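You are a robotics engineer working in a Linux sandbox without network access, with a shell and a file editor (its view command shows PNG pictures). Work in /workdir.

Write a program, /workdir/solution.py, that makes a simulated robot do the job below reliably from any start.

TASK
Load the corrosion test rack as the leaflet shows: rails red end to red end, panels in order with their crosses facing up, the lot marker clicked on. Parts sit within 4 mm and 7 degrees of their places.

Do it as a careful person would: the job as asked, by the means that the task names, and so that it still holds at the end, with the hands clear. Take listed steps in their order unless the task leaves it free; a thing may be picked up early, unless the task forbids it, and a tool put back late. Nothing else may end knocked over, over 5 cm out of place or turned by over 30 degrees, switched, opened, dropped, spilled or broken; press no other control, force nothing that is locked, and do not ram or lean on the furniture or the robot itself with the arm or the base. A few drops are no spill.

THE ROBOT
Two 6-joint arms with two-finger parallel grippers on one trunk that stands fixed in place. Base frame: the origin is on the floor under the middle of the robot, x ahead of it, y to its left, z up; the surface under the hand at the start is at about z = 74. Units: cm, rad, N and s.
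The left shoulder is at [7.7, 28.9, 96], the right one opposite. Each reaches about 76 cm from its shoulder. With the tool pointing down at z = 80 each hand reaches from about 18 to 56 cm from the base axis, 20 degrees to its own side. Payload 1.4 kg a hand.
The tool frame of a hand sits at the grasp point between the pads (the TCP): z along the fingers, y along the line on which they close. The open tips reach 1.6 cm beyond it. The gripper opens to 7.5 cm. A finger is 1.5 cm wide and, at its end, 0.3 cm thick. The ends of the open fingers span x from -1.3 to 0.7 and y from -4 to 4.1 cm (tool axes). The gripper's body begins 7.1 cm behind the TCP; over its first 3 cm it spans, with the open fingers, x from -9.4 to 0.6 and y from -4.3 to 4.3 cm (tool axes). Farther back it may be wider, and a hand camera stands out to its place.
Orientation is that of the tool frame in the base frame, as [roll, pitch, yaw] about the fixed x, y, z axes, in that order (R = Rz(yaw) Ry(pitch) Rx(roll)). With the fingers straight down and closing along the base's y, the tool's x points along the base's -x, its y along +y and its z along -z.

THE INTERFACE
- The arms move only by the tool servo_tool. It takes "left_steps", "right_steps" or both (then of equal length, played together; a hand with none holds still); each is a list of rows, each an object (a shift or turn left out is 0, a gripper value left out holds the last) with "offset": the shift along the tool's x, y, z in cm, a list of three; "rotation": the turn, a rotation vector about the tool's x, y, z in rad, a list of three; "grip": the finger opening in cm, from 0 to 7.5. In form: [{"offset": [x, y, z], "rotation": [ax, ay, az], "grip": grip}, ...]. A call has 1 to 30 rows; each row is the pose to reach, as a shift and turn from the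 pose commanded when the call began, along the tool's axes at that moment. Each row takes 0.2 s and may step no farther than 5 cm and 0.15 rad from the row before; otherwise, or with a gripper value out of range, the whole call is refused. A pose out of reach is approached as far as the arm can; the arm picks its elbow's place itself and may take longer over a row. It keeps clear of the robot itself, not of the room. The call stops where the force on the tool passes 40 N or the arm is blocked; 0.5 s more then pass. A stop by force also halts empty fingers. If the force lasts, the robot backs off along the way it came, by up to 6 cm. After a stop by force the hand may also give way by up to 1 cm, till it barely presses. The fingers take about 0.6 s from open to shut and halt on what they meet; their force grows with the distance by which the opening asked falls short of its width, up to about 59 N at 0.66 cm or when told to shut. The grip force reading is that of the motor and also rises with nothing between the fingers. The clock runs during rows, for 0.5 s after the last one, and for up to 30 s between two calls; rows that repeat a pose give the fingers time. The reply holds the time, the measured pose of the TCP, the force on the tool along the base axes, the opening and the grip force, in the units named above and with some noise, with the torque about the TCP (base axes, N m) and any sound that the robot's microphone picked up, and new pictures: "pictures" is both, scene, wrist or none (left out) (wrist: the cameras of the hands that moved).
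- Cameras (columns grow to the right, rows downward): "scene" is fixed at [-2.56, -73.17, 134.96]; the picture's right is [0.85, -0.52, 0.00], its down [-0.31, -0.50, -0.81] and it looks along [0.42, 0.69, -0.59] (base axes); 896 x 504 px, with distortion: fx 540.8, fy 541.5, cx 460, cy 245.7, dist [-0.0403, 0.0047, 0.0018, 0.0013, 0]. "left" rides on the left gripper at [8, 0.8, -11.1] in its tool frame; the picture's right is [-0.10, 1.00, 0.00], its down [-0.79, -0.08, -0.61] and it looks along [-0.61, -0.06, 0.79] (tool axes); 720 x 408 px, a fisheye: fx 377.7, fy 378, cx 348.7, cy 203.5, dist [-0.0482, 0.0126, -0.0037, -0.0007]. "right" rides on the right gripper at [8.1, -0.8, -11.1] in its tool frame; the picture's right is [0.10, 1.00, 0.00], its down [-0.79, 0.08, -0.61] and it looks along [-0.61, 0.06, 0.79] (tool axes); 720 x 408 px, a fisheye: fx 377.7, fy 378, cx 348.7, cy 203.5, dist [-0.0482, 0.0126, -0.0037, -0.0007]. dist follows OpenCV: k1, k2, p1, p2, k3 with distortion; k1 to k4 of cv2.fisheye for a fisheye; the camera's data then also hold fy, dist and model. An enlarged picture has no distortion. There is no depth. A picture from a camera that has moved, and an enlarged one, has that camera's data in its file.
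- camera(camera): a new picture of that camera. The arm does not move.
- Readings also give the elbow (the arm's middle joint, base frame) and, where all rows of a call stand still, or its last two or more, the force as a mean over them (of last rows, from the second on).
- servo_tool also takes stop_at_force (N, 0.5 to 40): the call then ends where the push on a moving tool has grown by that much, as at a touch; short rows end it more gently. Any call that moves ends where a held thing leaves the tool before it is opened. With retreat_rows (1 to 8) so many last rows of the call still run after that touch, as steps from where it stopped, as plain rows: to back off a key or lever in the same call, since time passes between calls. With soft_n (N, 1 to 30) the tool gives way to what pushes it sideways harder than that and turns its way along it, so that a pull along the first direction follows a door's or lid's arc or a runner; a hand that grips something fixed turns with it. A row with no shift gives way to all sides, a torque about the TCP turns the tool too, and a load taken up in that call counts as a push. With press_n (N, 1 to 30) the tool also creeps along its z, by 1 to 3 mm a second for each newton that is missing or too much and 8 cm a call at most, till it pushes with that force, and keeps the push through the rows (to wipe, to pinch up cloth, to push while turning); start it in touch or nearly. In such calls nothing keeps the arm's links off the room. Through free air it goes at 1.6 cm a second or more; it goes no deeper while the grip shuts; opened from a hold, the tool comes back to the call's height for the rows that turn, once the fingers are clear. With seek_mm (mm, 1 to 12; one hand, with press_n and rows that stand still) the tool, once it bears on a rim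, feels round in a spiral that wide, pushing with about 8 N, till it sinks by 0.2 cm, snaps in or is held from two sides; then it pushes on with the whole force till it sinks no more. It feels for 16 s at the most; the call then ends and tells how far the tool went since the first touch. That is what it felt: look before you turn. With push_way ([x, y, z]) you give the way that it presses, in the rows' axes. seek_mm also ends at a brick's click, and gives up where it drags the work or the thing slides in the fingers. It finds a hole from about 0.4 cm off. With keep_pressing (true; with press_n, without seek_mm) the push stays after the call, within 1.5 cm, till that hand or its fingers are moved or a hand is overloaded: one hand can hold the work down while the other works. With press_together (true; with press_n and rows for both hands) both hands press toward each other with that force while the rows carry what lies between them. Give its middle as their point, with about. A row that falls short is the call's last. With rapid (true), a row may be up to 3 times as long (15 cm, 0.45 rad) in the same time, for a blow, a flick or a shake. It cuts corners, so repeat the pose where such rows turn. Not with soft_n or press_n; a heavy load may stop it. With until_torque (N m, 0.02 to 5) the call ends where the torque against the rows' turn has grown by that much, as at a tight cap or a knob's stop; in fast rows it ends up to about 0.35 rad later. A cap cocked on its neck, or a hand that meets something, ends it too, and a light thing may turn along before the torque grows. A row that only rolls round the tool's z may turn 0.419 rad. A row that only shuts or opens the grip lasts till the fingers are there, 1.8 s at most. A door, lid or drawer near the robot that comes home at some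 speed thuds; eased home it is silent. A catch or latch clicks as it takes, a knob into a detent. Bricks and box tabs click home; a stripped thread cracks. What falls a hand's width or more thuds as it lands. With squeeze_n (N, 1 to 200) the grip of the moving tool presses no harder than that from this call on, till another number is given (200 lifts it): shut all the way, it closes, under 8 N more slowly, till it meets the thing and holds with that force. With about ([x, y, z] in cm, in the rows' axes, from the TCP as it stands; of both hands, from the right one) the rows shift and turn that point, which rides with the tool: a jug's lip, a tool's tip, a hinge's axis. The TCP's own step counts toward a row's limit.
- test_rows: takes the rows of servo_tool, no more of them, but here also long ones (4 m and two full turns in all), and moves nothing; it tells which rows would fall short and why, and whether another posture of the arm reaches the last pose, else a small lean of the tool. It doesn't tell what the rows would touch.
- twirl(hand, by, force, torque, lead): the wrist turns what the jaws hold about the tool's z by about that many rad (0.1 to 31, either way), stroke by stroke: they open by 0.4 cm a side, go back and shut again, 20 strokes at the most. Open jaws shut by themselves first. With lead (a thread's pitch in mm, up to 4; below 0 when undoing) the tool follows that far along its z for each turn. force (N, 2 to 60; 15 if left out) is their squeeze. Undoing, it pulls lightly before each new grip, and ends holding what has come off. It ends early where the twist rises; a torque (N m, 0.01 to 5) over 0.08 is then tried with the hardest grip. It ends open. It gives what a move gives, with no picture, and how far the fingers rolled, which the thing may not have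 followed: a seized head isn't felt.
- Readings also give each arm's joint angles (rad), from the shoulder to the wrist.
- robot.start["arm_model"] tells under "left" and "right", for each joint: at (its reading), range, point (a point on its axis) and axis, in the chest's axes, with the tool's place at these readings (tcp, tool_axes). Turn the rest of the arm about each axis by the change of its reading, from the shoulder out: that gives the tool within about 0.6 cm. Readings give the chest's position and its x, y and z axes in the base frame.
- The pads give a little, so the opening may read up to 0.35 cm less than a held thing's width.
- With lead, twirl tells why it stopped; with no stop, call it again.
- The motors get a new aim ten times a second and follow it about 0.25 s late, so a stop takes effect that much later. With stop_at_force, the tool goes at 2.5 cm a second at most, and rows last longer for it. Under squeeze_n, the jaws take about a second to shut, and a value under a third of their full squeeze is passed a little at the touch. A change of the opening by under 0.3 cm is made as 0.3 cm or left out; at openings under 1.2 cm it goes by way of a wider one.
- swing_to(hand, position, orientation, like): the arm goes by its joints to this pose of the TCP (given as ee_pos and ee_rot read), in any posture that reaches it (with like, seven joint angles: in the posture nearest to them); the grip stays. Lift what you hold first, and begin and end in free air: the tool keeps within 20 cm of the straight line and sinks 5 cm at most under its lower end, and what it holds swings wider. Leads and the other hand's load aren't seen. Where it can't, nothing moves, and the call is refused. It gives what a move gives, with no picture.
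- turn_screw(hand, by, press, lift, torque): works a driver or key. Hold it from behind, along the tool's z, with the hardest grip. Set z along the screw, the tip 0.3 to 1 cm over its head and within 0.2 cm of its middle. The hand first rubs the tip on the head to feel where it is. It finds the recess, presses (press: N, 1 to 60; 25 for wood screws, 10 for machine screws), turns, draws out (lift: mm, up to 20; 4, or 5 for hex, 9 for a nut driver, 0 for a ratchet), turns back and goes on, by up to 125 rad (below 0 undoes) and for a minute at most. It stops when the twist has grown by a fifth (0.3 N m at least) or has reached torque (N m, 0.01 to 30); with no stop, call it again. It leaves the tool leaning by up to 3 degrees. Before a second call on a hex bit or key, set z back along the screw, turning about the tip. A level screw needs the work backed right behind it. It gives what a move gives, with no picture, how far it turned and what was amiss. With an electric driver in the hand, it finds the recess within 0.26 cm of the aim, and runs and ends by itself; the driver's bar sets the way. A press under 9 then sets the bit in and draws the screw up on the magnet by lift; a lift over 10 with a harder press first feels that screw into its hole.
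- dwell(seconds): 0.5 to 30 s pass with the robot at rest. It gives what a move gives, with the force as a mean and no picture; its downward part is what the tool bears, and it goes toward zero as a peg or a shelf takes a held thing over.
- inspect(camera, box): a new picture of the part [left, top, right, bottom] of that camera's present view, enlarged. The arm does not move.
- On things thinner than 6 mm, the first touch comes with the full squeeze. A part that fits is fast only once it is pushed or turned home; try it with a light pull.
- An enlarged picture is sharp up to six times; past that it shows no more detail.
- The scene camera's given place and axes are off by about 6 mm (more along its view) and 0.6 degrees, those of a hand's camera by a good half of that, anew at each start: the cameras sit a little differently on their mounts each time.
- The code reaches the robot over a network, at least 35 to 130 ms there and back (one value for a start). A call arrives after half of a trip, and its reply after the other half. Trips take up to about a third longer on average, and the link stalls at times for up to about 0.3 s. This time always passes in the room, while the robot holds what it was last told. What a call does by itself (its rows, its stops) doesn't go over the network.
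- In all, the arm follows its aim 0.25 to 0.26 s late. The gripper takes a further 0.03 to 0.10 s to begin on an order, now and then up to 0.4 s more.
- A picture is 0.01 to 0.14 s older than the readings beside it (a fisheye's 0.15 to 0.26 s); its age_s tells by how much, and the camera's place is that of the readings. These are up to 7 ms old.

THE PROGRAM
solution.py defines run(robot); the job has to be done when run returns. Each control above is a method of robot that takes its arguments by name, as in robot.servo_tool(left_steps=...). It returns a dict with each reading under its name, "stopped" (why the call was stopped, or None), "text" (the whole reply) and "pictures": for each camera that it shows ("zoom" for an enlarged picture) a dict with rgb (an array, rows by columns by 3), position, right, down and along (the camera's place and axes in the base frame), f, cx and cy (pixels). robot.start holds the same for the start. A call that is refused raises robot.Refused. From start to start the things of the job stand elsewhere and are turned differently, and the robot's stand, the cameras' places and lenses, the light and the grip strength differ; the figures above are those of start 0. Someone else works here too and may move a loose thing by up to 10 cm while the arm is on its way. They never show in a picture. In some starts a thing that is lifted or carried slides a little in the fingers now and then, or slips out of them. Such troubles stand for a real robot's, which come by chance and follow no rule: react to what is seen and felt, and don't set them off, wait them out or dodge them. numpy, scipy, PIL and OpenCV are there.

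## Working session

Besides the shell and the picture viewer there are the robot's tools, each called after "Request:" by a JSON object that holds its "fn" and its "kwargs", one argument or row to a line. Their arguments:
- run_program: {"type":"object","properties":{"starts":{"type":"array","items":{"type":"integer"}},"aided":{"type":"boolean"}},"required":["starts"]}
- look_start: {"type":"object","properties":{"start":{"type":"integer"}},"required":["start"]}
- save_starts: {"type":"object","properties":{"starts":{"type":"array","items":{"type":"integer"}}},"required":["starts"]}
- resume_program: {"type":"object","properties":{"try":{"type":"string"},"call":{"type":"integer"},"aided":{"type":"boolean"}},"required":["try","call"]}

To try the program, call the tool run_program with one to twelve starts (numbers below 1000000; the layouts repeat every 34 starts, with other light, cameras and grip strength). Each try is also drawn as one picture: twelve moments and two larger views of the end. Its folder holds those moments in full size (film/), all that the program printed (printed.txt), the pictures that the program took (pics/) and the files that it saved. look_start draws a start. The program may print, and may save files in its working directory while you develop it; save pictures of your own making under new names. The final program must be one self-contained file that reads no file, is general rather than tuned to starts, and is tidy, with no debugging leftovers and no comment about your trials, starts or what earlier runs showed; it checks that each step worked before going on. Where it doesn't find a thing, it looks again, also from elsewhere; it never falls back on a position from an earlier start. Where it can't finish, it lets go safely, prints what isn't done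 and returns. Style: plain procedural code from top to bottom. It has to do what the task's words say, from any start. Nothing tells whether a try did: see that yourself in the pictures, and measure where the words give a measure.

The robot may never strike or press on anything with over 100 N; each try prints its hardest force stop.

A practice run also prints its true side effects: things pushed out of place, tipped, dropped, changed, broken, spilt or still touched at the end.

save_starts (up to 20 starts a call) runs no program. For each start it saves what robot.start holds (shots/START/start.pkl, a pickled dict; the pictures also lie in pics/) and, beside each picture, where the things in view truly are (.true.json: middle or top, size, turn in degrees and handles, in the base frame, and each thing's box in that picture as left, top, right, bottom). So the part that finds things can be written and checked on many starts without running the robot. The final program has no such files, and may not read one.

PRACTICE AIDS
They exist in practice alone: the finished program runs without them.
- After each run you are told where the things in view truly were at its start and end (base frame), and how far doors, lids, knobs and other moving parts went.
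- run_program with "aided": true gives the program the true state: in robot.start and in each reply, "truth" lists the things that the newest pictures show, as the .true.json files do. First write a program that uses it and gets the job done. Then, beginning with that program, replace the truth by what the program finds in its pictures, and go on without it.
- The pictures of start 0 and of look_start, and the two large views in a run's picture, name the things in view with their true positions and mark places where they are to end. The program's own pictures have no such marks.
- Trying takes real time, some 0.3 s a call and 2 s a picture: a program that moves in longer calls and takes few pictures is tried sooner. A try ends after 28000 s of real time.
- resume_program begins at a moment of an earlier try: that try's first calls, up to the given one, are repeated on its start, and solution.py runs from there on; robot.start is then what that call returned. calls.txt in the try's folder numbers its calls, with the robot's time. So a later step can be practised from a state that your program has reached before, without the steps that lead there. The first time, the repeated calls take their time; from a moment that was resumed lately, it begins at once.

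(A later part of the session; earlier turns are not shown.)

View /workdir/runs/040_start204/film.png

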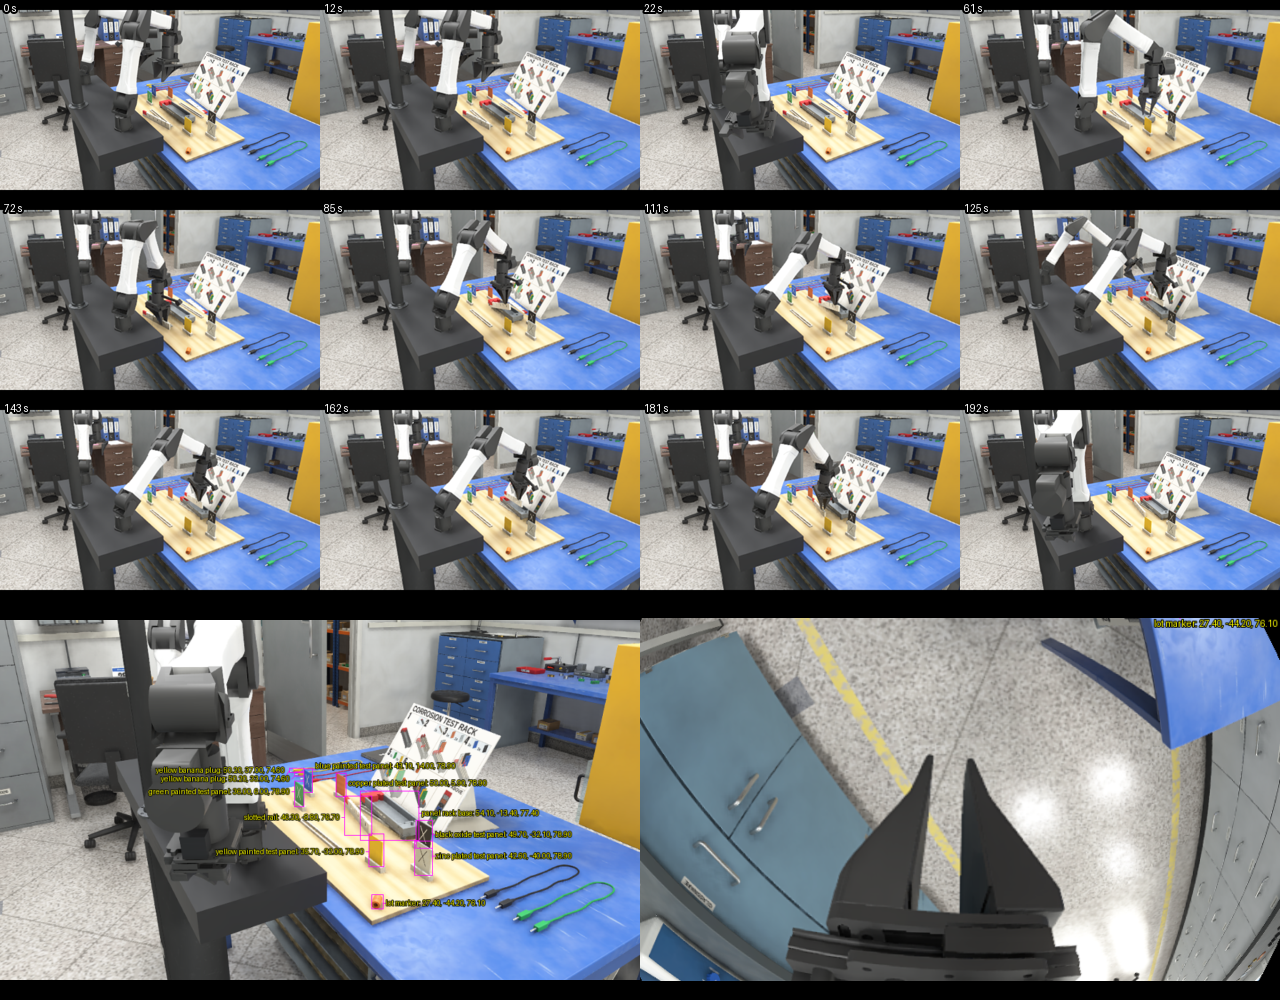

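```bash
cd /workdir && cat src/80_job.py
```

```text
# ---------------------------------------------------------------- handling the parts

ENTRY = {'rail': RACK_TOP - RACK_FLOOR, 'panel': 1.72, 'marker': 1.0}  # how deep a part goes in
CAUGHT = 0.68  # a part that stops this far above its seat has not gone in
MAX_SETBACKS = 7  # for each part


def raised(pose, height):
    return shifted(pose, height * way_out(pose))


def carry_to(name, pose, step=1.5, **options):
    return move_line(THINGS[name]['hand'], pose @ inv(THINGS[name]['hold']), step, **options)


def close_on(hand, name, grasp, width):
    """Shuts the fingers on a thing, which lines up with their pads."""
    thing = THINGS[name]
    hold = between_pads(inv(tool_pose(hand)) @ thing['pose'], grasp)
    log('closing', name, change_of(np.eye(4), inv(tool_pose(hand)) @ thing['pose'] @ grasp) * [1, 1, 1, 57, 57, 57])  #DBG
    set_grip(hand, 0, 6)
    if is_empty(hand, width) or ARMS[hand]['opening'] > width + 0.25:
        set_grip(hand, wide_opening(width), 4)
        if thing['hand']:
            raise Stuck('the fingers missed the ' + name)
        lose(name, 'the fingers missed the %s')
    thing.update(hand=hand, width=width, seated=False, grasp=grasp, hold=hold)
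    carry_along()


def let_go(hand):
    thing = THINGS[load_of(hand)]
    way = way_off(thing['pose'], tool_pose(hand))
    set_grip(hand, release_opening(thing['width']), 4)
    thing['hand'] = None
    for height in (2.5, HOVER - 2.5):
        move_line(hand, shifted(tool_pose(hand), height * way), 0.8)


def pick(name, hand, grasp, lean, width):
    thing = THINGS[name]
    planned, way = thing['pose'], way_off(thing['pose'] @ lean, thing['pose'] @ lean @ grasp)
    lowest = -0.12 if thing['kind'] == 'panel' and abs(planned[2, 0]) > 0.9 else 0

    def tool_at(height):
        return shifted(thing['pose'] @ lean @ grasp, height * way)

    set_grip(hand, wide_opening(width))
    travel(hand, tool_at(HOVER))
    for stage in range(3):
        view = look(hand)
        if stage == 2:
            examine(name, [view])
        elif is_gone(name, view):
            lose(name)
        if stage == 0:
            notice_changes(view)
            read_marks([view], thing)
        distance, angle = apart(planned, thing['pose'])
        if distance > 1 or angle > 0.25:
            raise Stuck('the %s lies otherwise than thought' % name)
        if stage == 0:
            move_line(hand, tool_at(2.5), 0.7, share=0.4)
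        elif stage == 1 and not feel_along(hand, [tool_at(0)], 0.5 + 0.1 * min(STATE['setbacks'], 2)):
            raise Stuck('the hand met something above the ' + name)
    if apart(tool_pose(hand), tool_at(lowest))[0] > 0.11:
        move_line(hand, tool_at(lowest))
    close_on(hand, name, lean @ grasp if np.allclose(lean[2, 2], 1) else grasp, width)
    move_line(hand, shifted(tool_pose(hand), (2 if name == 'base' else HOVER) * way), 0.6)
    check_hold(name, [look(hand)])


def rail_way(seat, hold, hand):
    """A rail has little play along its length: one end goes in first and slides up to the wall, then the other follows."""
    ways = []
    for end in (1, -1):
        corner = frame((10 * end, 0, 0.6))
        tilted = [frame((x * end, 0, z)) @ corner @ frame(turn=tilt * end * Y) @ inv(corner) for x, z, tilt in
                  ((-0.3, 2.25, 0.06), (-0.3, 1.25, 0.06), (0.27, 1.25, 0.06), (0.25, 1.25, 0), (0.2, 1.0, 0), (0.03, 0.7, 0), (0, -0.05, 0))]
        ways.append(np.array(tilted))
    return sorted(ways, key=lambda way: -solve(hand, seat @ way @ inv(hold))[1].min())[STATE['setbacks'] % 2]


def feel_round(name, seat):
    """Where a part has come down on the rim of its peg or slot, tries it at places round about until it slides home.

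    A slanting hand slips forward as it bears on the peg, so the places for the marker lie a little behind."""
    thing = THINGS[name]
    hand, entry, steps = thing['hand'], ENTRY[thing['kind']], np.arange(10)[:, None]
    if name == 'marker':
        offsets = -0.1 * tool_pose(hand)[:3, 2] * (1, 1, 0) + 0.08 * np.sqrt(steps) * (np.cos(2.4 * steps) * X + np.sin(2.4 * steps) * Y)
    else:
        offsets = np.outer((0.28, -0.28, 0.56, -0.56), thing['pose'][:3, 0])
    for offset in offsets:
        if (inv(THINGS['base']['pose'] @ seat) @ thing['pose'])[2, 3] > CAUGHT:
            log('peck', (inv(THINGS['base']['pose'] @ seat) @ thing['pose'])[:3, 3], offset)  #DBG
            carry_to(name, raised(shifted(THINGS['base']['pose'] @ seat, offset), entry + 1.1), 0.5, share=0)
            if name != 'marker':
                examine('base', [look(hand)])
            place = shifted(THINGS['base']['pose'] @ seat, offset)
            for height in (0.7, 0.3):
                carry_to(name, raised(place, entry + height), 0.5, share=0.4)
            feel_along(hand, [place @ inv(thing['hold'])], 0.35)


def insert(name, hand, goal, final):
    """Lines a held part up over a place on the base, by eye, and lowers it in by feel."""
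    thing = THINGS[name]
    kind, seat, planned = thing['kind'], inv(THINGS['base']['pose']) @ goal, goal @ inv(thing['hold'])
    way = rail_way(goal, thing['hold'], hand) if kind == 'rail' else frame(np.outer([ENTRY[kind] + 0.4, -0.05], Z))
    edge = thing['shape']['points'][thing['shape']['points'][:, 2] < thing['shape']['points'][:, 2].min() + 0.01]

    def target(offset=np.eye(4)):
        return THINGS['base']['pose'] @ seat @ offset

    travel(hand, raised(goal, HOVER) @ inv(thing['hold']))
    for stage in range(6):
        views = [look(hand)]
        if stage == 1:
            views += side_views(thing) or close_up(STATE['scene'], middle_of(thing) - 2 * Z, 11)
        there = check_hold(name, views)
        if stage == 1 and there is False and STATE['setbacks'] < 3:
            raise Stuck('cannot make out how the %s sits in the fingers' % name)
        if stage == 1 and there and kind == 'panel':
            read_marks(views[1:], thing)
            make_sure_of(name, 1)
        if is_gone('base', *views):
            lose('base')
        park(OTHER[hand])
        if stage == 0:
            notice_changes(views[0])
        distance, angle = apart(planned, target() @ inv(thing['hold']))
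        if distance > 0.8 or angle > 0.1:
            raise Stuck('the %s or the base has shifted' % name)
        miss = inv(target(way[0])) @ thing['pose']
        error = norm((apply(miss, edge) - edge)[:, :2], axis=1).max()
        log('stage', stage, miss[:3, 3], turn_of(miss) * 57, 'error', error)  #DBG
        if stage >= 2 and error < 0.07 + 0.02 * (stage - 2):
            break
        for height in (1.2,) if stage == 0 else (0.7, 0.35, 0):
            carry_to(name, raised(target(way[0]), height), 0.7, share=0.4)
    STATE['clicked'] = STATE['clicked'] and name != 'marker'
    feel_along(hand, [target(offset) @ inv(thing['hold']) for offset in way[1:]], steer=goal[:3, 1] * (kind == 'panel'))
    if kind == 'marker' or kind == 'panel' and STATE['setbacks'] > 1:
        feel_round(name, seat)
    views = [look(hand)]
    check_hold(name, views)
    examine('base', views)
    miss = inv(target()) @ thing['pose']
    log('inserted', miss[:3, 3], turn_of(miss) * 57)  #DBG
    if miss[2, 3] > CAUGHT:
        carry_to(name, raised(thing['pose'], 3), 0.5)
        raise Stuck('the %s did not go in' % name)
    sag = frame(turn=-SAG * Y * (kind == 'panel') * np.sign(seat[0, 0]))
    thing.update(seated=final, seat=seat @ sag, pose=target(sag))
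    let_go(hand)
    if final and not check_seat(name, [look(hand)] + close_up(STATE['scene'], middle_of(thing), 11)):
        check_seat(name, side_views(thing))


def check_seat(name, views):
    """Checks that a part sits in its place; if not, it counts as loose again. Tells whether the views showed it well."""
    thing, fits = THINGS[name], []
    if not views:
        return False
    examine('base', views)
    for shift, turn in ((0.12, 0.01 if name in RAILS else 0.03), (0.5, 0.04 if name in RAILS else 0.12)):
        motion, found, counts, left = fit(views, [thing], middle_of(thing), doubt_of(shift, turn))
        fits.append((found[0] * min(1, counts[0] / 15), counts[0], motion @ thing['pose']))
    seen = dict(thing)
    there = believe(views, seen, *fits)
    lean = norm(np.cross(seen['pose'][:3, 2], thing['pose'][:3, 2]))
    log('seat check', name, there, middle_of(seen) - middle_of(thing), lean * 57, 'spread', spread_of(thing, left), len(views))  #DBG
    if there is False:
        lose(name)
    miss, spread = (middle_of(seen) - middle_of(thing)) @ THINGS['base']['pose'][:3, :3], spread_of(thing, left)
    plain = there and spread < 0.15
    if name in PANELS:  # a panel has play across the rack
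        miss[1] += thing['seat'][1, 3]
        thing['seat'][1, 3] = miss[1] if plain else thing['seat'][1, 3]
    if norm(miss) > max(0.38, 2 * spread) or lean > max(0.08, 0.45 * spread):
        thing.update(seated=False, pose=seen['pose'])
        raise Stuck('the %s does not sit right' % name)
    return plain


def click_marker():
    """Pushes the marker home with shut fingertips, a little harder each time, until it is heard to click."""
    marker = THINGS['marker']
    hand, slant = fingertips_on('marker', [middle_of(marker) + 1.3 * Z])

    def tips_at(height):
        return shifted(slant, middle_of(marker) + (1.3 + height) * Z)

    park(OTHER[hand])
    set_grip(hand, 0, 4)
    travel(hand, tips_at(4))
    for height in (1.0, 0.3):
        check_seat('marker', [look(hand)])
        move_line(hand, tips_at(height), 0.5, share=0.4)
    resting = ARMS[hand]['force'][2]
    for step in [0.6] + [0.3] * 15:
        drift = (tool_pose(hand) - tips_at(0))[:3, 3] * (1, 1, 0)
        free = follow(hand, line(ARMS[hand]['order'], shifted(ARMS[hand]['order'], -0.5 * drift - step * Z), 0.15), 0)
        if STATE['clicked'] or not free or ARMS[hand]['force'][2] - resting > 35:
            break
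    move_line(hand, tips_at(0.5), 0.3, share=0)
    move_line(hand, tips_at(HOVER), 0.8)
    check_seat('marker', [look(hand)])
    if not STATE['clicked']:
        raise Stuck('the marker did not click')


def drag(name):
    """Draws a lying part clear under the fingertips, if there is a way to."""
    thing, shift = THINGS[name], way_to_drag(name)
    if shift is None:
        return
    middle = middle_of(thing)
    height = 1 / np.abs(thing['pose'][2, :3] / boxes_of(thing['kind'], thing['pose'])[0][1]).max()
    hand, slant = fingertips_on(name, [middle + height * Z, middle + height * Z + shift])
    park(OTHER[hand])
    set_grip(hand, 0, 4)
    travel(hand, shifted(slant, middle + (height + 4) * Z))
    for gap in (1.0, 0.3):
        if is_gone(name, look(hand)):
            lose(name)
        move_line(hand, shifted(slant, middle_of(thing) + (height + gap) * Z), 0.5, share=0.4)
    start, resting = tool_pose(hand), ARMS[hand]['force'][2]
    for depth in (0.9, 1.4, 1.9, 2.4):
        move_line(hand, shifted(start, -depth * Z), 0.3, share=0, stop_at_force=25)
        if ARMS[hand]['force'][2] - resting > 6:
            break
    move_line(hand, shifted(start, shift + 0.5 * unit(shift) - depth * Z), 0.3, share=0, stop_at_force=25)
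    thing['pose'] = shifted(thing['pose'], (tool_pose(hand) - start)[:3, 3] * (1, 1, 0))
    log('dragged', shift, (tool_pose(hand) - start)[:3, 3], ARMS[hand]['force'])  #DBG
    for _ in range(2):
        move_line(hand, shifted(tool_pose(hand), 2.5 * Z), 0.8, share=0)


def set_down(name, hand, goal):
    thing = THINGS[name]
    travel(hand, raised(goal, HOVER if name != 'base' else 2) @ inv(thing['hold']))
    for height in (1.0, -0.05):
        view = look(hand)
        check_hold(name, [view])
        notice_changes(view)
        carry_to(name, raised(goal, height), 0.4, share=0.3 * (height > 0))
    let_go(hand)
    thing['pose'] = goal
    if is_gone(name, look(hand)):
        lose(name)


def put_down(hand):
    """Lowers a part, as it is held, on to a free spot of the board and lets it go."""
    name = load_of(hand)
    thing, spots = THINGS[name], apply(THINGS['board']['pose'], RANDOM.uniform((-13, -32, 0), (13, 32, 0), (600, 3)))
    poses = frame(turn=RANDOM.uniform(-np.pi, np.pi, (600, 1)) * Z) @ thing['pose']
    corners = apply(poses, thing['shape']['points'])
    poses = shifted(poses, spots + (0.1 - corners[..., 2].min(1, keepdims=True)) * Z - corners.mean(1) * (1, 1, 0))
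    poses = poses[clear_on_board(name, poses, 1.5)]
    if len(poses):
        costs = reach_costs(hand, name, poses, inv(thing['hold'])[None], np.array([thing['width']]), release_opening)[:, 0]
        if np.isfinite(costs.min()):
            goal = poses[(costs + 0.02 * apart(poses, thing['pose'])[0]).argmin()]
            travel(hand, raised(goal, HOVER) @ inv(thing['hold']))
            look(hand)
    feel_along(hand, [shifted(tool_pose(hand), (BOARD_Z - apply(thing['pose'], thing['shape']['points'])[:, 2].min()) * Z)])
    let_go(hand)


def hand_over(name, giver, meeting, grasp, width):
    thing, taker = THINGS[name], OTHER[giver]
    travel(giver, meeting @ inv(thing['hold']))
    check_hold(name, [look(giver)])
    set_grip(taker, wide_opening(width))
    travel(taker, thing['pose'] @ grasp @ frame(-HOVER * Z))
    for back in (2.5, 0, 0):
        view = new_view(taker)
        held = [thing] + [body for body in view['robot'] if body['name'] == giver + ' fingers']
        match = align_camera(view, 2 * reading_doubt(taker), tool_pose(taker)[:3, 3], held)
        log(' meet', match, change_of(tool_pose(taker), view['pose'] @ inv(ARMS[taker]['mount'])) * [1, 1, 1, 57, 57, 57])  #DBG
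        snap('meet', view)  #DBG
        if match > 0.3:
            learn_error(taker, view['pose'] @ inv(ARMS[taker]['mount']), 0)
        if not feel_along(taker, [thing['pose'] @ grasp @ frame(-back * Z)]):
            raise Stuck('the hands met too early')
    old_width = thing['width']
    close_on(taker, name, grasp, width)
    set_grip(giver, wide_opening(old_width), 4)
    move_line(giver, tool_pose(giver) @ frame(-HOVER * Z), 0.8)
    park(giver)
    check_hold(name, [look(taker)])


# ---------------------------------------------------------------- the job

def is_done(name):
    return is_seated(name) and (name != 'marker' or STATE['clicked'])


def most_urgent(due):
    """The thing to be handled next, and the poses to bring it to.

    Before the first rail goes in, the base has to stand firm and the marker must not teeter on the edge of the board."""
    held, marker = load_of('left') or load_of('right'), THINGS['marker']['pose'][:3, 3]
    preparing = not held and due == ORDER[0] and STATE['setbacks'] < 3
    if preparing and inset([marker])[0] < 0.4 and marker[2] > BOARD_Z + 0.5:
        return 'marker', places_aside('marker')
    if held == 'base' or preparing and not base_is_steady() and len(steady_poses()):
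        return 'base', steady_poses()
    if held not in (None, due):
        return held, places_aside(held)
    return due, THINGS['base']['pose'] @ seats_of(due)


def take_step(due):
    """Does the next step towards having a part in its seat."""
    if missing():
        search()
    if THINGS[due]['seated']:
        return click_marker()
    name, goals = most_urgent(due)
    make_sure_of(name, 3)
    step = plan(name, goals)
    blocker = step is None and not THINGS[name]['hand'] and in_the_way(name, goals)
    if blocker:
        name, step = blocker, plan(blocker, places_aside(blocker))
    if step is None:
        if THINGS[name]['hand']:
            put_down(THINGS[name]['hand'])
        elif abs(THINGS[name]['pose'][2, 2]) < 0.9 or name == 'marker':
            drag(name)
        lose(name, 'there is no way to bring the %s to its place')
    log('STEP', name, step['do'], step['hand'], step['cost'], step.get('width'), step['grasp'][:3, 2:].T.ravel() if 'grasp' in step else '')  #DBG
    park(OTHER[step['hand']])
    final = name == due and step['do'] == 'place'
    if step['do'] == 'pick':
        pick(name, step['hand'], step['grasp'], step['lean'], step['width'])
    elif step['do'] == 'hand over':
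        hand_over(name, step['hand'], step['goal'], step['grasp'], step['width'])
    elif final or name in PANELS:
        insert(name, step['hand'], step['goal'], final)
    else:
        set_down(name, step['hand'], step['goal'])


def back_off():
    """After a setback: hands that are close to something rise clear."""
    for hand in HANDS:
        if free_space(hand, solve(hand, tool_pose(hand))[0][None])[0] < 1.5:
            move_line(hand, shifted(tool_pose(hand), 4 * Z), 0.7, stop_at_force=25)


def check_rack():
    """With the hands clear, looks whether every part is still in its place."""
    for hand in HANDS:
        park(hand)
    views = close_up(look('scene'), middle_of(THINGS['base']) + 3 * Z, 15)
    for name in ORDER:
        check_seat(name, views)


def load_rack():
    """Works through the parts in their order; after a setback it backs off, looks and plans anew."""
    setbacks, setback = dict.fromkeys(ORDER + (None,), 0), None
    while True:
        name = next((name for name in ORDER if not is_done(name)), None)
        STATE['setbacks'] = setbacks[name]
        try:
            if setback:
                back_off()
            setback = None
            if name is None:
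                return check_rack()
            take_step(name)
        except Stuck as reason:
            log('SETBACK', reason)  #DBG
            print('setback', name, reason)  #DBG
            setback = reason
            setbacks[name] += 1
            if setbacks[name] > MAX_SETBACKS:
                raise


def withdraw():
    """Puts down what is held and takes the hands clear."""
    for hand in HANDS:
        try:
            if load_of(hand):
                put_down(hand)
            back_off()
            park(hand)
        except Stuck as reason:
            print('The %s hand is not back at its side: %s.' % (hand, reason))


def run(robot):
    try:
        survey(robot)
        report()  #DBG
        load_rack()
    except Stuck as reason:
        print('Stopped: %s. Not done: %s.' % (reason, ', '.join(name for name in ORDER if not is_done(name)) or 'the last check'))
        if 'scene' in STATE:
            withdraw()
    report()  #DBG
```

```bash
cd /workdir && sed -n '121,400p' runs/040_start204/log.txt | grep -v servo | cut -c1-170 | head -130
```

```text
  73.6  snap 8 look right cpu 39.98 wall 153.81
  73.6   match first rail edges 0.67 0.3 180.0 colours 0.9 48 [ 0.   -0.01  0.   -0.01  0.    0.01]
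  73.6 closing first rail [-0.   -0.02 -0.09  0.09  0.1  -0.04]
  76.0 grip right 0 None op 0.73 F [1.2 0.1 1. ] 58.7
  78.7  locate right 0.76 [-0.09 -0.02 -0.04 -0.01  0.01 -0.03]
  78.7  snap 9 look right cpu 40.36 wall 166.92
  78.7   match first rail edges 0.7 0.71 101.0 colours 0.86 36 [ 0.01 -0.    0.01  0.01  0.02 -0.11]
  78.7   hold first rail [ 0.    0.   -0.1  -0.02  0.08  0.11] there [True] 1
  78.7 STEP first rail place right 0.36 None 
  81.0  locate right 0.7 [-0.11  0.17  0.05  0.1   0.19  0.19]
  81.0  snap 10 look right cpu 40.81 wall 173.69
  81.0   match first rail edges 0.29 0.52 98.0 colours 0.83 36 [ 0.   -0.    0.    0.01  0.06  0.01]
  81.0   hold first rail [ 0.    0.   -0.1  -0.    0.08 -0.  ] there [False] 1
  81.0   match base edges 0.21 0.71 234.0 colours 1.0 46 [ 1.68  0.03 -0.    0.04  0.04 -0.6 ]
  81.0 SETBACK the first rail or the base has shifted
  81.0 STEP first rail place right 0.36 None 
  82.8  locate right 0.71 [ 0.02  0.07  0.   -0.07  0.14  0.05]
  82.8  snap 11 look right cpu 41.4 wall 179.78
  82.8   match first rail edges 0.29 0.53 96.4 colours 0.86 36 [-0.   -0.   -0.   -0.01  0.06  0.01]
  82.8   hold first rail [ 0.   -0.   -0.1  -0.    0.08  0.  ] there [False] 1
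  82.8   match base edges 0.2 0.57 251.0 colours 1.0 46 [ 1.75 -0.11  0.    0.    0.   -0.39]
  82.8 SETBACK the first rail or the base has shifted
  82.8 STEP first rail place right 0.37 None 
  84.7  locate right 0.61 [-0.01 -0.03  0.01  0.02  0.01 -0.08]
  84.7  locate right 0.44 [-0.38  0.12  0.36 -1.19 -0.6  -0.62]
  84.7  locate right 0.72 [ 0.02 -0.04 -0.02  0.1   0.14 -0.06]
  84.7  snap 12 look right cpu 42.31 wall 186.07
  84.7   match first rail edges 0.28 0.51 98.0 colours 0.86 36 [-0.   -0.01 -0.    0.01  0.05  0.01]
  84.7   hold first rail [ 0.    0.   -0.1   0.    0.08 -0.  ] there [False] 1
  84.7   match base edges 0.21 0.6 254.0 colours 1.0 46 [ 1.83 -0.11  0.    0.    0.   -0.56]
  84.7 SETBACK the first rail or the base has shifted
  84.7 STEP first rail place right 0.37 None 
  86.7  locate right 0.58 [-0.02  0.05  0.03 -0.04 -0.02  0.12]
  86.7  locate right 0.57 [-0.03  0.06  0.04 -0.07 -0.04  0.12]
  86.7  locate right 0.69 [ 0.    0.07  0.02 -0.06  0.09  0.17]
  86.7  snap 13 look right cpu 43.13 wall 193.02
  86.7   match first rail edges 0.29 0.42 97.2 colours 0.86 36 [-0.    0.    0.    0.    0.05  0.02]
  86.7   hold first rail [ 0.   -0.   -0.1  -0.    0.08 -0.  ] there [False] 1
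  86.7   match base edges 0.19 0.61 241.0 colours 1.0 46 [ 1.91  0.22  0.    0.    0.   -0.13]
  86.7 SETBACK the first rail or the base has shifted
  86.7 STEP first rail place right 0.38 None 
  88.8  locate right 0.62 [ 0.03 -0.02  0.   -0.01  0.02 -0.06]
  88.8  snap 14 look right cpu 43.67 wall 198.49
  88.8   match first rail edges 0.29 0.53 97.2 colours 0.86 36 [-0.   -0.   -0.   -0.    0.06  0.01]
  88.8   hold first rail [ 0.   -0.   -0.1   0.    0.08 -0.  ] there [False] 1
  88.8   match base edges 0.2 0.59 246.0 colours 1.0 46 [ 1.96  0.1   0.    0.    0.   -0.68]
  88.8 SETBACK the first rail or the base has shifted
  88.8 STEP first rail place right 0.39 None 
  90.6  locate right 0.55 [-0.06 -0.   -0.01 -0.01 -0.07  0.  ]
  90.6  locate right 0.56 [-0.07 -0.   -0.01 -0.05 -0.09 -0.01]
  90.6  locate right 0.76 [ 0.08 -0.05  0.22  0.02 -0.22 -0.03]
  90.6  snap 15 look right cpu 44.53 wall 204.79
  90.6   match first rail edges 0.29 0.52 98.0 colours 0.83 36 [ 0.   -0.   -0.    0.    0.06 -0.01]
  90.6   hold first rail [ 0.    0.   -0.1  -0.    0.08 -0.  ] there [False] 1
  90.6   match base edges 0.16 0.61 242.0 colours 1.0 49 [ 2.21  0.08  0.    0.    0.   -0.86]
  90.6 SETBACK the first rail or the base has shifted
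  90.6 STEP first rail place right 0.41 None 
  92.7  locate right 0.64 [-0.26  0.11 -0.23  0.03  0.28  0.06]
  92.7  snap 16 look right cpu 45.06 wall 210.97
  92.7   match first rail edges 0.35 0.51 96.4 colours 0.89 36 [-0.    0.    0.    0.01  0.07  0.06]
  92.7   hold first rail [ 0.   -0.   -0.1  -0.    0.08 -0.  ] there [False] 1
  92.7   match base edges 0.38 0.65 250.0 colours 1.0 40 [ 0.51 -0.14  0.01  0.49  0.2  -2.95]
  92.7 stage 0 [ 0.28 -2.06  2.42] [-2.94 -4.29  3.65] error 2.74
  94.6  locate right 0.76 [-0.05 -0.01 -0.01  0.04  0.12  0.09]
  94.6  snap 17 look right cpu 45.59 wall 216.93
 102.8  locate left 0.68 [-0.07  0.15  0.1   1.76  0.19  1.37]
 102.8  snap 18 look left cpu 46.02 wall 235.31
 102.8  zoom left 0.51 [-0.02 -0.11 -0.1 ]
 102.8  snap 19 zoom left cpu 46.3 wall 237.66
 102.8   match first rail edges 0.3 0.57 100.0 colours 1.0 37 [-0.14 -0.48 -1.54 -6.59  0.64  0.45]
 102.8   match first rail edges 0.16 0.64 408.0 colours 0.94 125 [-0.18 -0.08 -1.83 -8.66  0.83  0.76]
 102.8   hold first rail [-0.19  0.02  1.72 -0.46 15.44 -0.13] there [True, True] 2
 102.8   match base edges 0.69 0.73 523.0 colours 1.0 81 [-0.01 -0.02  0.   -0.2  -0.02  0.1 ]
 112.3 SETBACK the first rail or the base has shifted
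 114.6 STEP first rail place right 0.92 None 
 116.1  locate right 0.57 [-0.09 -0.26  0.01 -0.11 -0.5  -0.49]
 116.1  locate right 0.58 [-0.21 -0.41  0.06  0.09 -0.82 -0.65]
 116.1  locate right 0.78 [ 0.11 -0.25 -0.03 -0.23 -0.1  -0.18]
 116.1  snap 20 look right cpu 48.11 wall 272.27
 116.1   match first rail edges 0.55 0.63 123.2 colours 0.98 45 [ 0.   -0.01 -0.01 -0.11  0.04 -0.12]
 116.1   hold first rail [-0.19  0.01  1.72 -0.01 15.56  0.12] there [True] 1
 116.1   match base edges 0.4 0.75 228.0 colours 1.0 38 [ 0.51 -0.28  0.02 -0.26  0.05 -1.88]
 116.1 stage 0 [-0.14  0.6   2.35] [2.52 3.38 0.52] error 0.72
 118.0  locate right 0.78 [ 0.02 -0.08  0.09  0.08 -0.2  -0.21]
 118.0  snap 21 look right cpu 48.54 wall 276.81
 127.1  locate left 0.75 [ 0.13 -0.03 -0.18 -0.01 -0.36  0.17]
 127.1  snap 22 look left cpu 48.99 wall 292.97
 127.1  zoom left 0.71 [-0.03 -0.05  0.05]
 127.1  snap 23 zoom left cpu 49.25 wall 295.1
 127.1   match first rail edges 0.49 0.58 127.0 colours 0.98 45 [-0.   -0.01 -0.01 -0.12  0.04 -0.15]
 127.1   match first rail edges 0.62 0.64 426.0 colours 0.94 140 [-0.08 -0.1  -0.25 -2.02  0.58  0.27]
 127.1   hold first rail [-0.18  0.04  1.74 -0.58 17.78 -0.08] there [True, True] 2
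 127.1   match base edges 0.75 0.75 589.0 colours 1.0 100 [-0.   -0.01 -0.01 -0.04 -0.01  0.03]
 137.9 stage 1 [0.02 0.89 1.08] [ 1.19 -1.55 -0.68] error 1.01
 140.8  locate right 0.78 [-0.04  0.14 -0.05  0.06  0.08  0.19]
 140.8  snap 24 look right cpu 50.97 wall 325.01
 140.8   match first rail edges 0.67 0.69 130.2 colours 0.95 44 [ 0.01 -0.02 -0.02 -0.18  0.06 -0.24]
 140.8   hold first rail [-0.17  0.01  1.74 -0.01 17.97  0.24] there [True] 1
 140.8   match base edges 0.72 0.74 262.0 colours 0.97 36 [ 0.02 -0.01  0.   -0.03 -0.   -0.16]
 140.8 stage 2 [-0.24  0.15 -0.11] [ 0.7  -0.19 -0.15] error 0.3
 144.4  locate right 0.78 [ 0.02  0.07  0.05 -0.04 -0.02  0.01]
 144.4  snap 25 look right cpu 51.46 wall 335.19
 144.4   match first rail edges 0.66 0.68 129.2 colours 0.95 43 [ 0.01 -0.02 -0.02 -0.17  0.06 -0.24]
 144.4   hold first rail [-0.16  0.01  1.74 -0.02 18.15  0.25] there [True] 1
 144.4   match base edges 0.74 0.75 273.0 colours 1.0 37 [ 0.01 -0.01  0.   -0.03 -0.   -0.07]
 144.4 stage 3 [-0.05  0.07  0.2 ] [ 0.32 -0.15  0.15] error 0.11
 147.7  locate right 0.79 [ 0.02 -0.14  0.01  0.06 -0.07 -0.07]
 147.7  snap 26 look right cpu 51.93 wall 342.88
 147.7   match first rail edges 0.68 0.69 130.0 colours 0.95 43 [ 0.01 -0.02 -0.01 -0.13  0.08 -0.27]
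 147.7   hold first rail [-0.15  0.01  1.74 -0.03 18.29  0.27] there [True] 1
 147.7   match base edges 0.74 0.74 276.0 colours 1.0 36 [ 0.   -0.01  0.   -0.02 -0.   -0.01]
 147.7 stage 4 [0.07 0.13 0.11] [ 0.01 -0.06 -0.06] error 0.16
 151.1  locate right 0.79 [ 0.02 -0.04 -0.    0.03  0.05 -0.06]
 151.1  snap 27 look right cpu 52.41 wall 352.33
 151.1   match first rail edges 0.69 0.7 126.0 colours 0.95 43 [ 0.01 -0.01 -0.   -0.07  0.05 -0.24]
 151.1   hold first rail [-0.15  0.01  1.73 -0.02 18.37  0.24] there [True] 1
 151.1   match base edges 0.75 0.75 278.0 colours 1.0 38 [ 0.   -0.    0.   -0.02 -0.01 -0.03]
 151.1 stage 5 [0.03 0.04 0.14] [-0.03 -0.1  -0.06] error 0.06
 158.9  locate right 0.79 [-0.02  0.17  0.18 -0.05 -0.17  0.13]
 158.9  snap 28 look right cpu 52.92 wall 374.42
 158.9   match first rail edges 0.57 0.72 129.4 colours 0.95 43 [ 0.03 -0.03 -0.03 -0.26  0.11 -0.41]
 158.9   hold first rail [-0.14  0.    1.73 -0.01 18.64  0.41] there [True] 1
 158.9   match base edges 0.74 0.74 287.0 colours 1.0 43 [-0.   -0.01  0.   -0.01 -0.01  0.02]
 158.9 inserted [-0.12 -0.03  1.57] [ 0.19 -0.86 -0.39]
 161.8 SETBACK the first rail did not go in
 165.2  locate right 0.77 [ 0.12 -0.28 -0.05 -0.17 -0.02 -0.16]
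 165.2  snap 29 look right cpu 53.6 wall 389.87
 180.5 grip right 1.45 None op 1.47 F [-2.8 -0.5  0.6] 0.0
 191.8 THING board [ 41.23 -12.82  75.6 ] [ 0.    0.   -0.09] False 0.0
 191.8 THING leaflet [70.85 -8.03 81.01] [ 0.1   0.06 -8.95] False 0.0
```

```bash
cd /workdir && cat src/75_look.py
```

```text
# ---------------------------------------------------------------- looking

LOOKOUTS = [(x, y, 3) for x, y in ((0, -22), (0, 22), (0, 0), (-14, -35), (-14, 35), (14, -25), (14, 25), (-16, 0))]  # on the board


def new_view(camera, picture=None):
    """A view, with the pose that its camera is expected to have."""
    picture = picture or STATE['robot'].camera(camera=camera)['pictures'][camera]
    if camera == 'scene':
        return make_view(camera, picture, STATE['scene']['pose'] if 'scene' in STATE else given_pose(picture))
    return make_view(camera, picture, tool_pose(camera) @ ARMS[camera]['mount'])


def calibrate(hand):
    """Finds how the camera truly sits on a hand, from where it shows the fingers."""
    doubt = doubt_of(0.25, 0.003)
    for opening in (2.5, 7.5):
        set_grip(hand, opening, 3)
        view = new_view(hand)
        fingers = [body for body in view['robot'] if body['name'] == hand + ' fingers']
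        motion, found, _, left = fit([view], fingers, view['pose'][:3, 3], doubt)
        if found[0] > 0.4:
            ARMS[hand]['mount'], doubt = inv(motion @ tool_pose(hand)) @ view['pose'], 2 * left
        log('mount', hand, opening, found, ARMS[hand]['mount'][:3, 3])  #DBG
    ARMS[hand]['order'] = ARMS[hand]['read']
    return dict(view, pose=tool_pose(hand) @ ARMS[hand]['mount'])


def locate(view):
    """Corrects a view by the things that stand still; a hand's view so tells where that hand truly is."""
    camera, best = view['camera'], (0.5, None)
    if camera == 'scene':
        doubt, pivot = doubt_of(0.05, 0.001), None
    else:
        doubt, pivot = reading_doubt(camera), tool_pose(camera)[:3, 3]
    for still, widening, handicap in ((None, 1, 0), (None, 9, 0.02), ([THINGS['board']], 2, 0.08)):
        if best[0] < 0.62:
            trial = dict(view, robot=[dict(body) for body in view['robot']])
            match = align_camera(trial, widening * doubt, pivot, still)
            log(' locate', camera, match, change_of(tool_pose(camera), trial['pose'] @ inv(ARMS[camera]['mount'])) * [1, 1, 1, 57, 57, 57] if camera in ARMS else '')  #DBG
            best = max(best, (match - handicap, trial), key=lambda result: result[0])
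    if best[1]:
        view.update(best[1], located=True)
        if camera not in TINTS:
            learn_tint(view)
        if camera == 'scene':
            STATE['scene'] = view
        else:
            learn_error(camera, view['pose'] @ inv(ARMS[camera]['mount']))
    return view['located']


def look(camera):
    view = new_view(camera)
    locate(view)
    snap('look', view)  #DBG
    return view


def close_up(view, point, radius):
    """An enlarged view of a point, from a camera that has not moved since the given view; none if it is out of sight."""
    pixel = project(view, point[None])[0]
    if not inside(view, pixel, 10):
        return []
    half = np.clip(radius * view['focal'][0] / norm(point - view['pose'][:3, 3]), 55, 190)
    pixel = np.clip(pixel, half + 1, view['size'] - half - 1)
    picture = STATE['robot'].inspect(camera=view['camera'], box=[int(v) for v in (*pixel - half, *pixel + half)])['pictures']['zoom']
    zoom = make_view(view['camera'], picture, view['pose'] @ inv(view['given']) @ given_pose(picture))
    trial = dict(zoom, camera=None)
    match = align_camera(trial, doubt_of(0.12, 0.001), point)
    log(' zoom', view['camera'], match, (trial['pose'] @ inv(zoom['pose']) @ frame(point))[:3, 3] - point)  #DBG
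    zoom.update(pose=trial['pose'] if match > 0.5 else zoom['pose'], located=match > 0.5 or view['located'])
    snap('zoom', zoom)  #DBG
    return [zoom]


def believe(views, thing, narrow, wide, margin=0.07):
    """Takes on the better of two fits, each given as a share of edges, a count of points and a pose.

    Tells whether the thing is there, or None where the views show too little of it."""
    edges, points, pose = narrow
    if wide[0] > edges + margin and wide[1] > 40:
        shown = sum(len(visible_edges(view, [dict(thing, pose=wide[2])])[0]) for view in views)
        before = sum(len(visible_edges(view, [thing])[0]) for view in views)
        if (wide[0] - 0.3) * min(shown / max(before, 1), 1) > edges - 0.3 + margin:
            edges, points, pose = wide
    colours, count = paint_share(views, dict(thing, pose=pose))
    log('  match', thing['name'], 'edges', narrow[0], wide[0], points, 'colours', colours, count, change_of(thing['pose'], pose) * [1, 1, 1, 57, 57, 57])  #DBG
    if edges > 0.6 or (edges > 0.48 and (colours > 0.3 or count < 20)):
        thing['pose'] = pose
        return True
    return False if points > 40 else None


def spread_of(thing, doubt):
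    """How far a part's corners may be off within a doubt."""
    return np.sqrt(np.trace(doubt[:3, :3]) + np.trace(doubt[3:, 3:]) * {'marker': 0.2, 'panel': 4}.get(thing['kind'], 3) ** 2)


def examine(name, views):
    """Refines the pose of a thing at rest, and tells whether it is still about there."""
    thing, fits = THINGS[name], []
    flat = name == 'base' and base_is_steady()
    for shift, tilt in ((0.12, 0.003), (0.5, 0.003 if flat else 0.03)):
        trial = dict(thing)
        match = adjust(views, trial, shift, shift / {'marker': 1.5, 'panel': 4}.get(thing['kind'], 10), tilt)
        fits.append((*match, level(trial['pose']) if flat else trial['pose']))
    there = believe(views, thing, *fits)
    carry_along()
    return there


def is_gone(name, *views):
    """Whether the hands' views miss a thing. Glare can hide its edges, so the scene camera and the last search have a say."""
    thing, lost = THINGS[name], STATE['lost']
    if examine(name, views) is not False:
        return False
    found_again = lost.get('name') == name and norm(middle_of(lost) - middle_of(thing)) < 0.5
    return not (found_again and paint_share(views, thing)[0] > 0.6 or examine(name, close_up(STATE['scene'], middle_of(thing), 8)))


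def notice_changes(view):
    """Checks that a view does not show bare ground where a loose thing should be."""
    for name, thing in list(THINGS.items()):
        if view['located'] and name not in ('board', 'leaflet') and not thing['hand'] and not thing['seated']:
            pixels, seen = showing(view, thing, *spots_of(thing)[:2])
            bare = sample(painted(view, 'wood') | painted(view, 'table') & (name != 'blue'), pixels[seen])
            if bare.sum() > max(15, 0.6 * len(bare)) and is_gone(name, view):
                lose(name)


def between_pads(hold, grasp):
    """The nearest hold that the pads allow: a part can only slide and swing between them."""
    slip = hold @ grasp
    return frame(slip[:3, 3] * (1, 0, 1), turn_of(slip) * Y) @ inv(grasp)


def fit_slip(views, thing, slide, swing):
    """Fits a held part within a doubt: gives the share of edges, the count of points, the pose and the spread that is left."""
    tool = tool_pose(thing['hand'])
    doubt = doubt_of(np.array([slide, 0.03, slide]), np.array([0.005, swing, 0.005]), tool)
    motion, found, counts, left = fit(views, [thing], apply(tool, [(0, 0, 1)])[0], doubt)
    return found[0] * min(1, counts[0] / 15), counts[0], motion @ thing['pose'], spread_of(thing, left)


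def follow_slip(view, thing):
    """Fits a held part as having stayed put or as having slipped, and tells whether it is there.

    The less the view pins it down, the better a far slip has to match before it is believed."""
    own = view['camera'] == thing['hand']
    doubts = [(0.06, 0.01), (0.2, 0.05), (0.5, 0.15)] + ([] if own else [(0.9, 0.06), (0.9, 0.3)])
    fits = [fit_slip([view], thing, *doubt) for doubt in doubts]
    colours = [paint_share([view], dict(thing, pose=pose))[0] for _, _, pose, _ in fits]
    best = max(range(1, len(fits)), key=lambda k: fits[k][0] - 0.03 * (k > 1) - (colours[k] < colours[0] - 0.25))
    margin = np.interp(fits[2][3], (0.1, 0.18, 0.24), (0.02, 0.07, 0.25 if own else 0.1))
    return believe([view], thing, fits[0][:3], fits[best][:3], margin)


def check_hold(name, views):
    """Refines how a part sits in the fingers, and tells whether it is there, by the last view that shows enough of it.

    The views are taken one by one, as a small offset between them would pass for a swing."""
    thing = THINGS[name]
    tool = tool_pose(thing['hand'])
    thing['pose'] = tool @ between_pads(thing['hold'], thing['grasp'])
    there = [verdict for verdict in (follow_slip(view, thing) for view in views) if verdict is not None]
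    if len(there) > 1 and all(there):
        thing['pose'] = fit_slip(views, thing, 0.15, 0.001)[2]
    thing['hold'] = inv(tool) @ thing['pose']
    log('  hold', name, change_of(np.eye(4), thing['hold'] @ thing['grasp']) * [1, 1, 1, 57, 57, 57], 'there', there, len(views))  #DBG
    accuracy(name)  #DBG
    return there[-1] if there else None


def park(hand):
    """Takes an arm out of the way, to its side or behind, whichever hides less from the scene camera."""
    side, eye = SIDE[hand], STATE['scene']['pose'][:3, 3]
    goals = frame([(20, 55 * side, 98), (-7, 53 * side, 99)], np.outer([1.0, 2.1], side * Z)) @ frame(turn=np.pi * Y)
    rays = unit(apply(THINGS['board']['pose'], [(x, y, 3) for x in range(-18, 19, 6) for y in range(-36, 37, 6)]) - eye)
    centres, radii = arm_balls(hand, solve(hand, goals)[0], hand_balls(2))
    hidden = (norm(np.cross(centres[:, :, None] - eye, rays), axis=-1) < radii[:, None] + 3).any(1).mean(1)
    goal = goals[np.argmin(hidden + [0, 0.03])]
    if apart(tool_pose(hand), goal)[0] > 4:
        travel(hand, goal)


def look_at(point, facing=Z):
    """A view of a point from a free hand, if one can get there."""
    for hand in sorted(HANDS, key=lambda hand: norm(arm_axis(hand) - point)):
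        if not load_of(hand):
            if not load_of(OTHER[hand]) and norm(tool_pose(OTHER[hand])[:3, 3] - point) < 35:
                park(OTHER[hand])
            if any(try_travel(hand, goal) for goal in vantages(hand, point, facing)[:12:3]):
                return [look(hand)]
    return []


def side_views(thing):
    """An enlarged view of a part, from a free hand that faces it. Of a held marker it also shows what lies below."""
    facing = thing['pose'][:3, 0]
    if thing['hand']:  # a held part can only swing about the line between the pads
        facing = tool_pose(thing['hand'])[:3, 1]
        facing = unit(facing + 0.9 * thing['pose'][:3, 0] * (thing['kind'] == 'panel'))
    point = middle_of(thing) - 2.5 * Z * bool(thing['hand'] and thing['kind'] == 'marker')
    size = np.ptp(thing['shape']['points'], axis=0).max() / 2 + 6
    return [zoom for view in look_at(point, facing) if view['located'] for zoom in close_up(view, middle_of(thing) - 2 * Z, size)]


def missing():
    return [name for name in ('base',) + RAILS + ('marker',) + PANELS if name not in THINGS]


def spot_missing(views, least):
    """Enters the missing things that the views show. One that was lost is first looked for where it was."""
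    views, lost = [view for view in views if view['located']], STATE['lost']
    if not views:
        return
    if lost.get('name') in missing() and not lost['hand'] and (lost['seated'] or lost['kind'] == 'base'):
        THINGS[lost['name']] = lost
        if not examine(lost['name'], views):
            del THINGS[lost['name']]
        carry_along()
    spot_in_holders(views)
    for name in missing():
        spot(name, views, least, middle_of(lost) if lost else None, [lost['pose']] if lost.get('name') == name and not lost['hand'] else [])
        carry_along()


def search():
    """Looks for the things that are missing, from ever more places. The fewer the views, the better a match has to be."""
    places, lost = list(apply(THINGS['board']['pose'], LOOKOUTS)), STATE['lost']
    if lost:
        near = middle_of(lost) * (1, 1, 0) + places[0] * Z
        places = [near] + sorted(places, key=lambda place: norm(place - near))
    for hand in HANDS:
        park(hand)
        if not load_of(hand):
            set_grip(hand, 7.5)
    scene = look('scene')
    for place in places:
        views = close_up(scene, place, 16) if missing() else []
        for side, least in ((0, 1.1), (1.2, 1.0), (-1.2, 0.7)) if place is places[0] else ((0, 0.85),):
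            if missing():
                log('search', missing(), place)  #DBG
                views += look_at(place, unit(Z + side * Y))
                spot_missing(views + [scene], least)
    STATE['last seen'] = []
    if missing():
        raise Stuck('cannot find: ' + ', '.join(missing()))


def make_sure_of(name, visits):
    """Looks more closely until it is plain which way round a panel or the marker lies."""
    thing = THINGS[name]
    for visit in range(visits + 1):
        if not thing['sure'] and thing['kind'] in ('panel', 'marker'):
            views = side_views(thing) if visit else close_up(STATE['scene'], middle_of(thing), 5)
            if views and (check_hold(name, views) if thing['hand'] else examine(name, views)):
                read_marks(views, thing)


def survey(robot):
    """Gets to know the arms and finds the board, the leaflet and the parts."""
    STATE.update({'robot': robot, 'setbacks': 0, 'lost': {}, 'last seen': [], 'put aside': []})
    for hand in HANDS:
        ARMS[hand] = dict(normal=np.eye(22), sum=np.zeros(22), model=np.zeros(22), fix=np.eye(4), rest=np.zeros(6))
    note(robot.start)
    for hand, arm in ARMS.items():
        arm['mount'] = inv(arm['read']) @ given_pose(robot.start['pictures'][hand])
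    views = [new_view('scene', robot.start['pictures']['scene'])] + [calibrate(hand) for hand in HANDS]
    others = [(28, 32, 103), (22, 48, 103), (32, 14, 105)]
    while not spot_board(views):
        if not others:
            raise Stuck('cannot find the board')
        x, y, z = others.pop(0)
        for hand in HANDS:
            travel(hand, frame((x, y * SIDE[hand], z), (np.pi - 0.25) * Y))
        views = [new_view(camera) for camera in ('scene',) + HANDS]
    STATE['scene'] = views[0]
    views = [view for view in views if locate(view)]
    leaflet_seen = spot_leaflet(views)
    for hand in HANDS:
        park(hand)
    views = [view for view in views if view['fisheye']] + [look('scene')]
    if not leaflet_seen:
        spot_leaflet(views)
    views += [zoom for place in apply(THINGS['board']['pose'], LOOKOUTS[:3]) for zoom in close_up(views[-1], place, 18)]
    spot_missing(views, 0.9)
    for name in ORDER:
        if name in THINGS:
            read_marks(views, THINGS[name])
            make_sure_of(name, 0)
```

```bash
cd /workdir && cat sm && ./sm 040 204:9 204:10 204:13 204:19 204:23 204:28 && cat src/10_head.py
```

```text
#!/usr/bin/env python3
import sys,glob,cv2,os
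import numpy as np
ims=[]
for a in sys.argv[2:]:
    s_,n=a.split(':');d=glob.glob('/workdir/runs/%s_start%s'%(sys.argv[1],s_))[0]
    im=cv2.imread('%s/s%03d.jpg'%(d,int(n)));s=408/im.shape[0];im=cv2.resize(im,None,fx=s,fy=s,interpolation=cv2.INTER_AREA)[:,:720]
    im=np.pad(im,((0,408-im.shape[0]),(0,720-im.shape[1]),(0,0)));cv2.putText(im,a,(5,20),0,.7,(0,0,255),2);ims.append(im)
if len(ims)%2 and len(ims)>1:ims.append(0*ims[0])
if os.path.exists('/workdir/my/m.png'):os.remove('/workdir/my/m.png')
cv2.imwrite('/workdir/my/m.png',np.vstack([np.hstack(ims[k:k+2]) for k in range(0,len(ims),2)]))
"""Loads the corrosion test rack: two rails, six panels and the lot marker.

The program keeps a 3-D model of the kit and fits its edges to the pictures. That tells where
the things lie, where a hand truly is and how a part sits in the fingers. Grasps and paths are
chosen against the same model. Lengths are in cm; a pose is a 4 x 4 matrix.
"""
from itertools import islice

import cv2
import numpy as np
from numpy.linalg import inv, norm
from scipy.optimize import linear_sum_assignment
from scipy.spatial import ConvexHull
from scipy.spatial.transform import Rotation

HANDS = ('left', 'right')
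OTHER = {'left': 'right', 'right': 'left'}
PANELS = ('zinc', 'copper', 'black', 'blue', 'yellow', 'green')  # from the red end, as in the leaflet
RAILS = ('first rail', 'second rail')
ORDER = RAILS + PANELS + ('marker',)
TABLE_Z, BOARD_Z = 74.0, 75.2
X, Y, Z = np.eye(3)

STATE = {}   # the robot, the scene camera and other things that are learned as the job goes on
ARMS = {}    # for each hand: its readings, what it holds and how far the readings are off
THINGS = {}  # for each thing that has been found: its kind, its pose and the hand that holds it
TINTS = {}   # for each camera: its colour cast
CACHE = {}
RANDOM = np.random.default_rng(0)


# ---------------------------------------------------------------- poses

def frame(shift=(0, 0, 0), turn=(0, 0, 0)):
    """A pose from a shift and a rotation vector; either may be a stack."""
    shift, turn = np.broadcast_arrays(np.asarray(shift, float), np.asarray(turn, float))
    pose = np.zeros(shift.shape[:-1] + (4, 4))
    pose[..., :3, :3] = Rotation.from_rotvec(turn.reshape(-1, 3).copy()).as_matrix().reshape(shift.shape + (3,))
    pose[..., :3, 3] = shift
    pose[..., 3, 3] = 1
    return pose


def from_axes(y, z, origin):
    pose = np.eye(4)
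    pose[:3] = np.column_stack([np.cross(y, z), y, z, origin])
    return pose


def turn_of(pose):
    return Rotation.from_matrix(pose[..., :3, :3].reshape(-1, 3, 3)).as_rotvec().reshape(pose.shape[:-2] + (3,))


def apply(pose, points):
    return np.asarray(points, float) @ np.swapaxes(pose[..., :3, :3], -1, -2) + pose[..., None, :3, 3]


def shifted(pose, shift):
    return frame(shift) @ pose


def moved(pose, change):
    """The pose after a shift and a turn about its own origin, both in base axes."""
    new = frame(turn=change[..., 3:]) @ pose
    new[..., :3, 3] = pose[..., :3, 3] + change[..., :3]
    return new


def change_of(old, new):
    return np.concatenate([new[..., :3, 3] - old[..., :3, 3], turn_of(new @ inv(old))], -1)


def apart(one, other):
    """The distance and the angle between two poses."""
    change = change_of(one, other)
    return norm(change[..., :3], axis=-1), norm(change[..., 3:], axis=-1)


def unit(vectors):
    return vectors / np.maximum(norm(vectors, axis=-1, keepdims=True), 1e-9)


def in_parts(work, stack, size=400):
    """Works through a long stack part by part, which takes little memory."""
    return np.concatenate([work(stack[first:first + size]) for first in range(0, len(stack), size)])


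def cached(key, make):
    if key not in CACHE:
        CACHE[key] = make()
    return CACHE[key]
```

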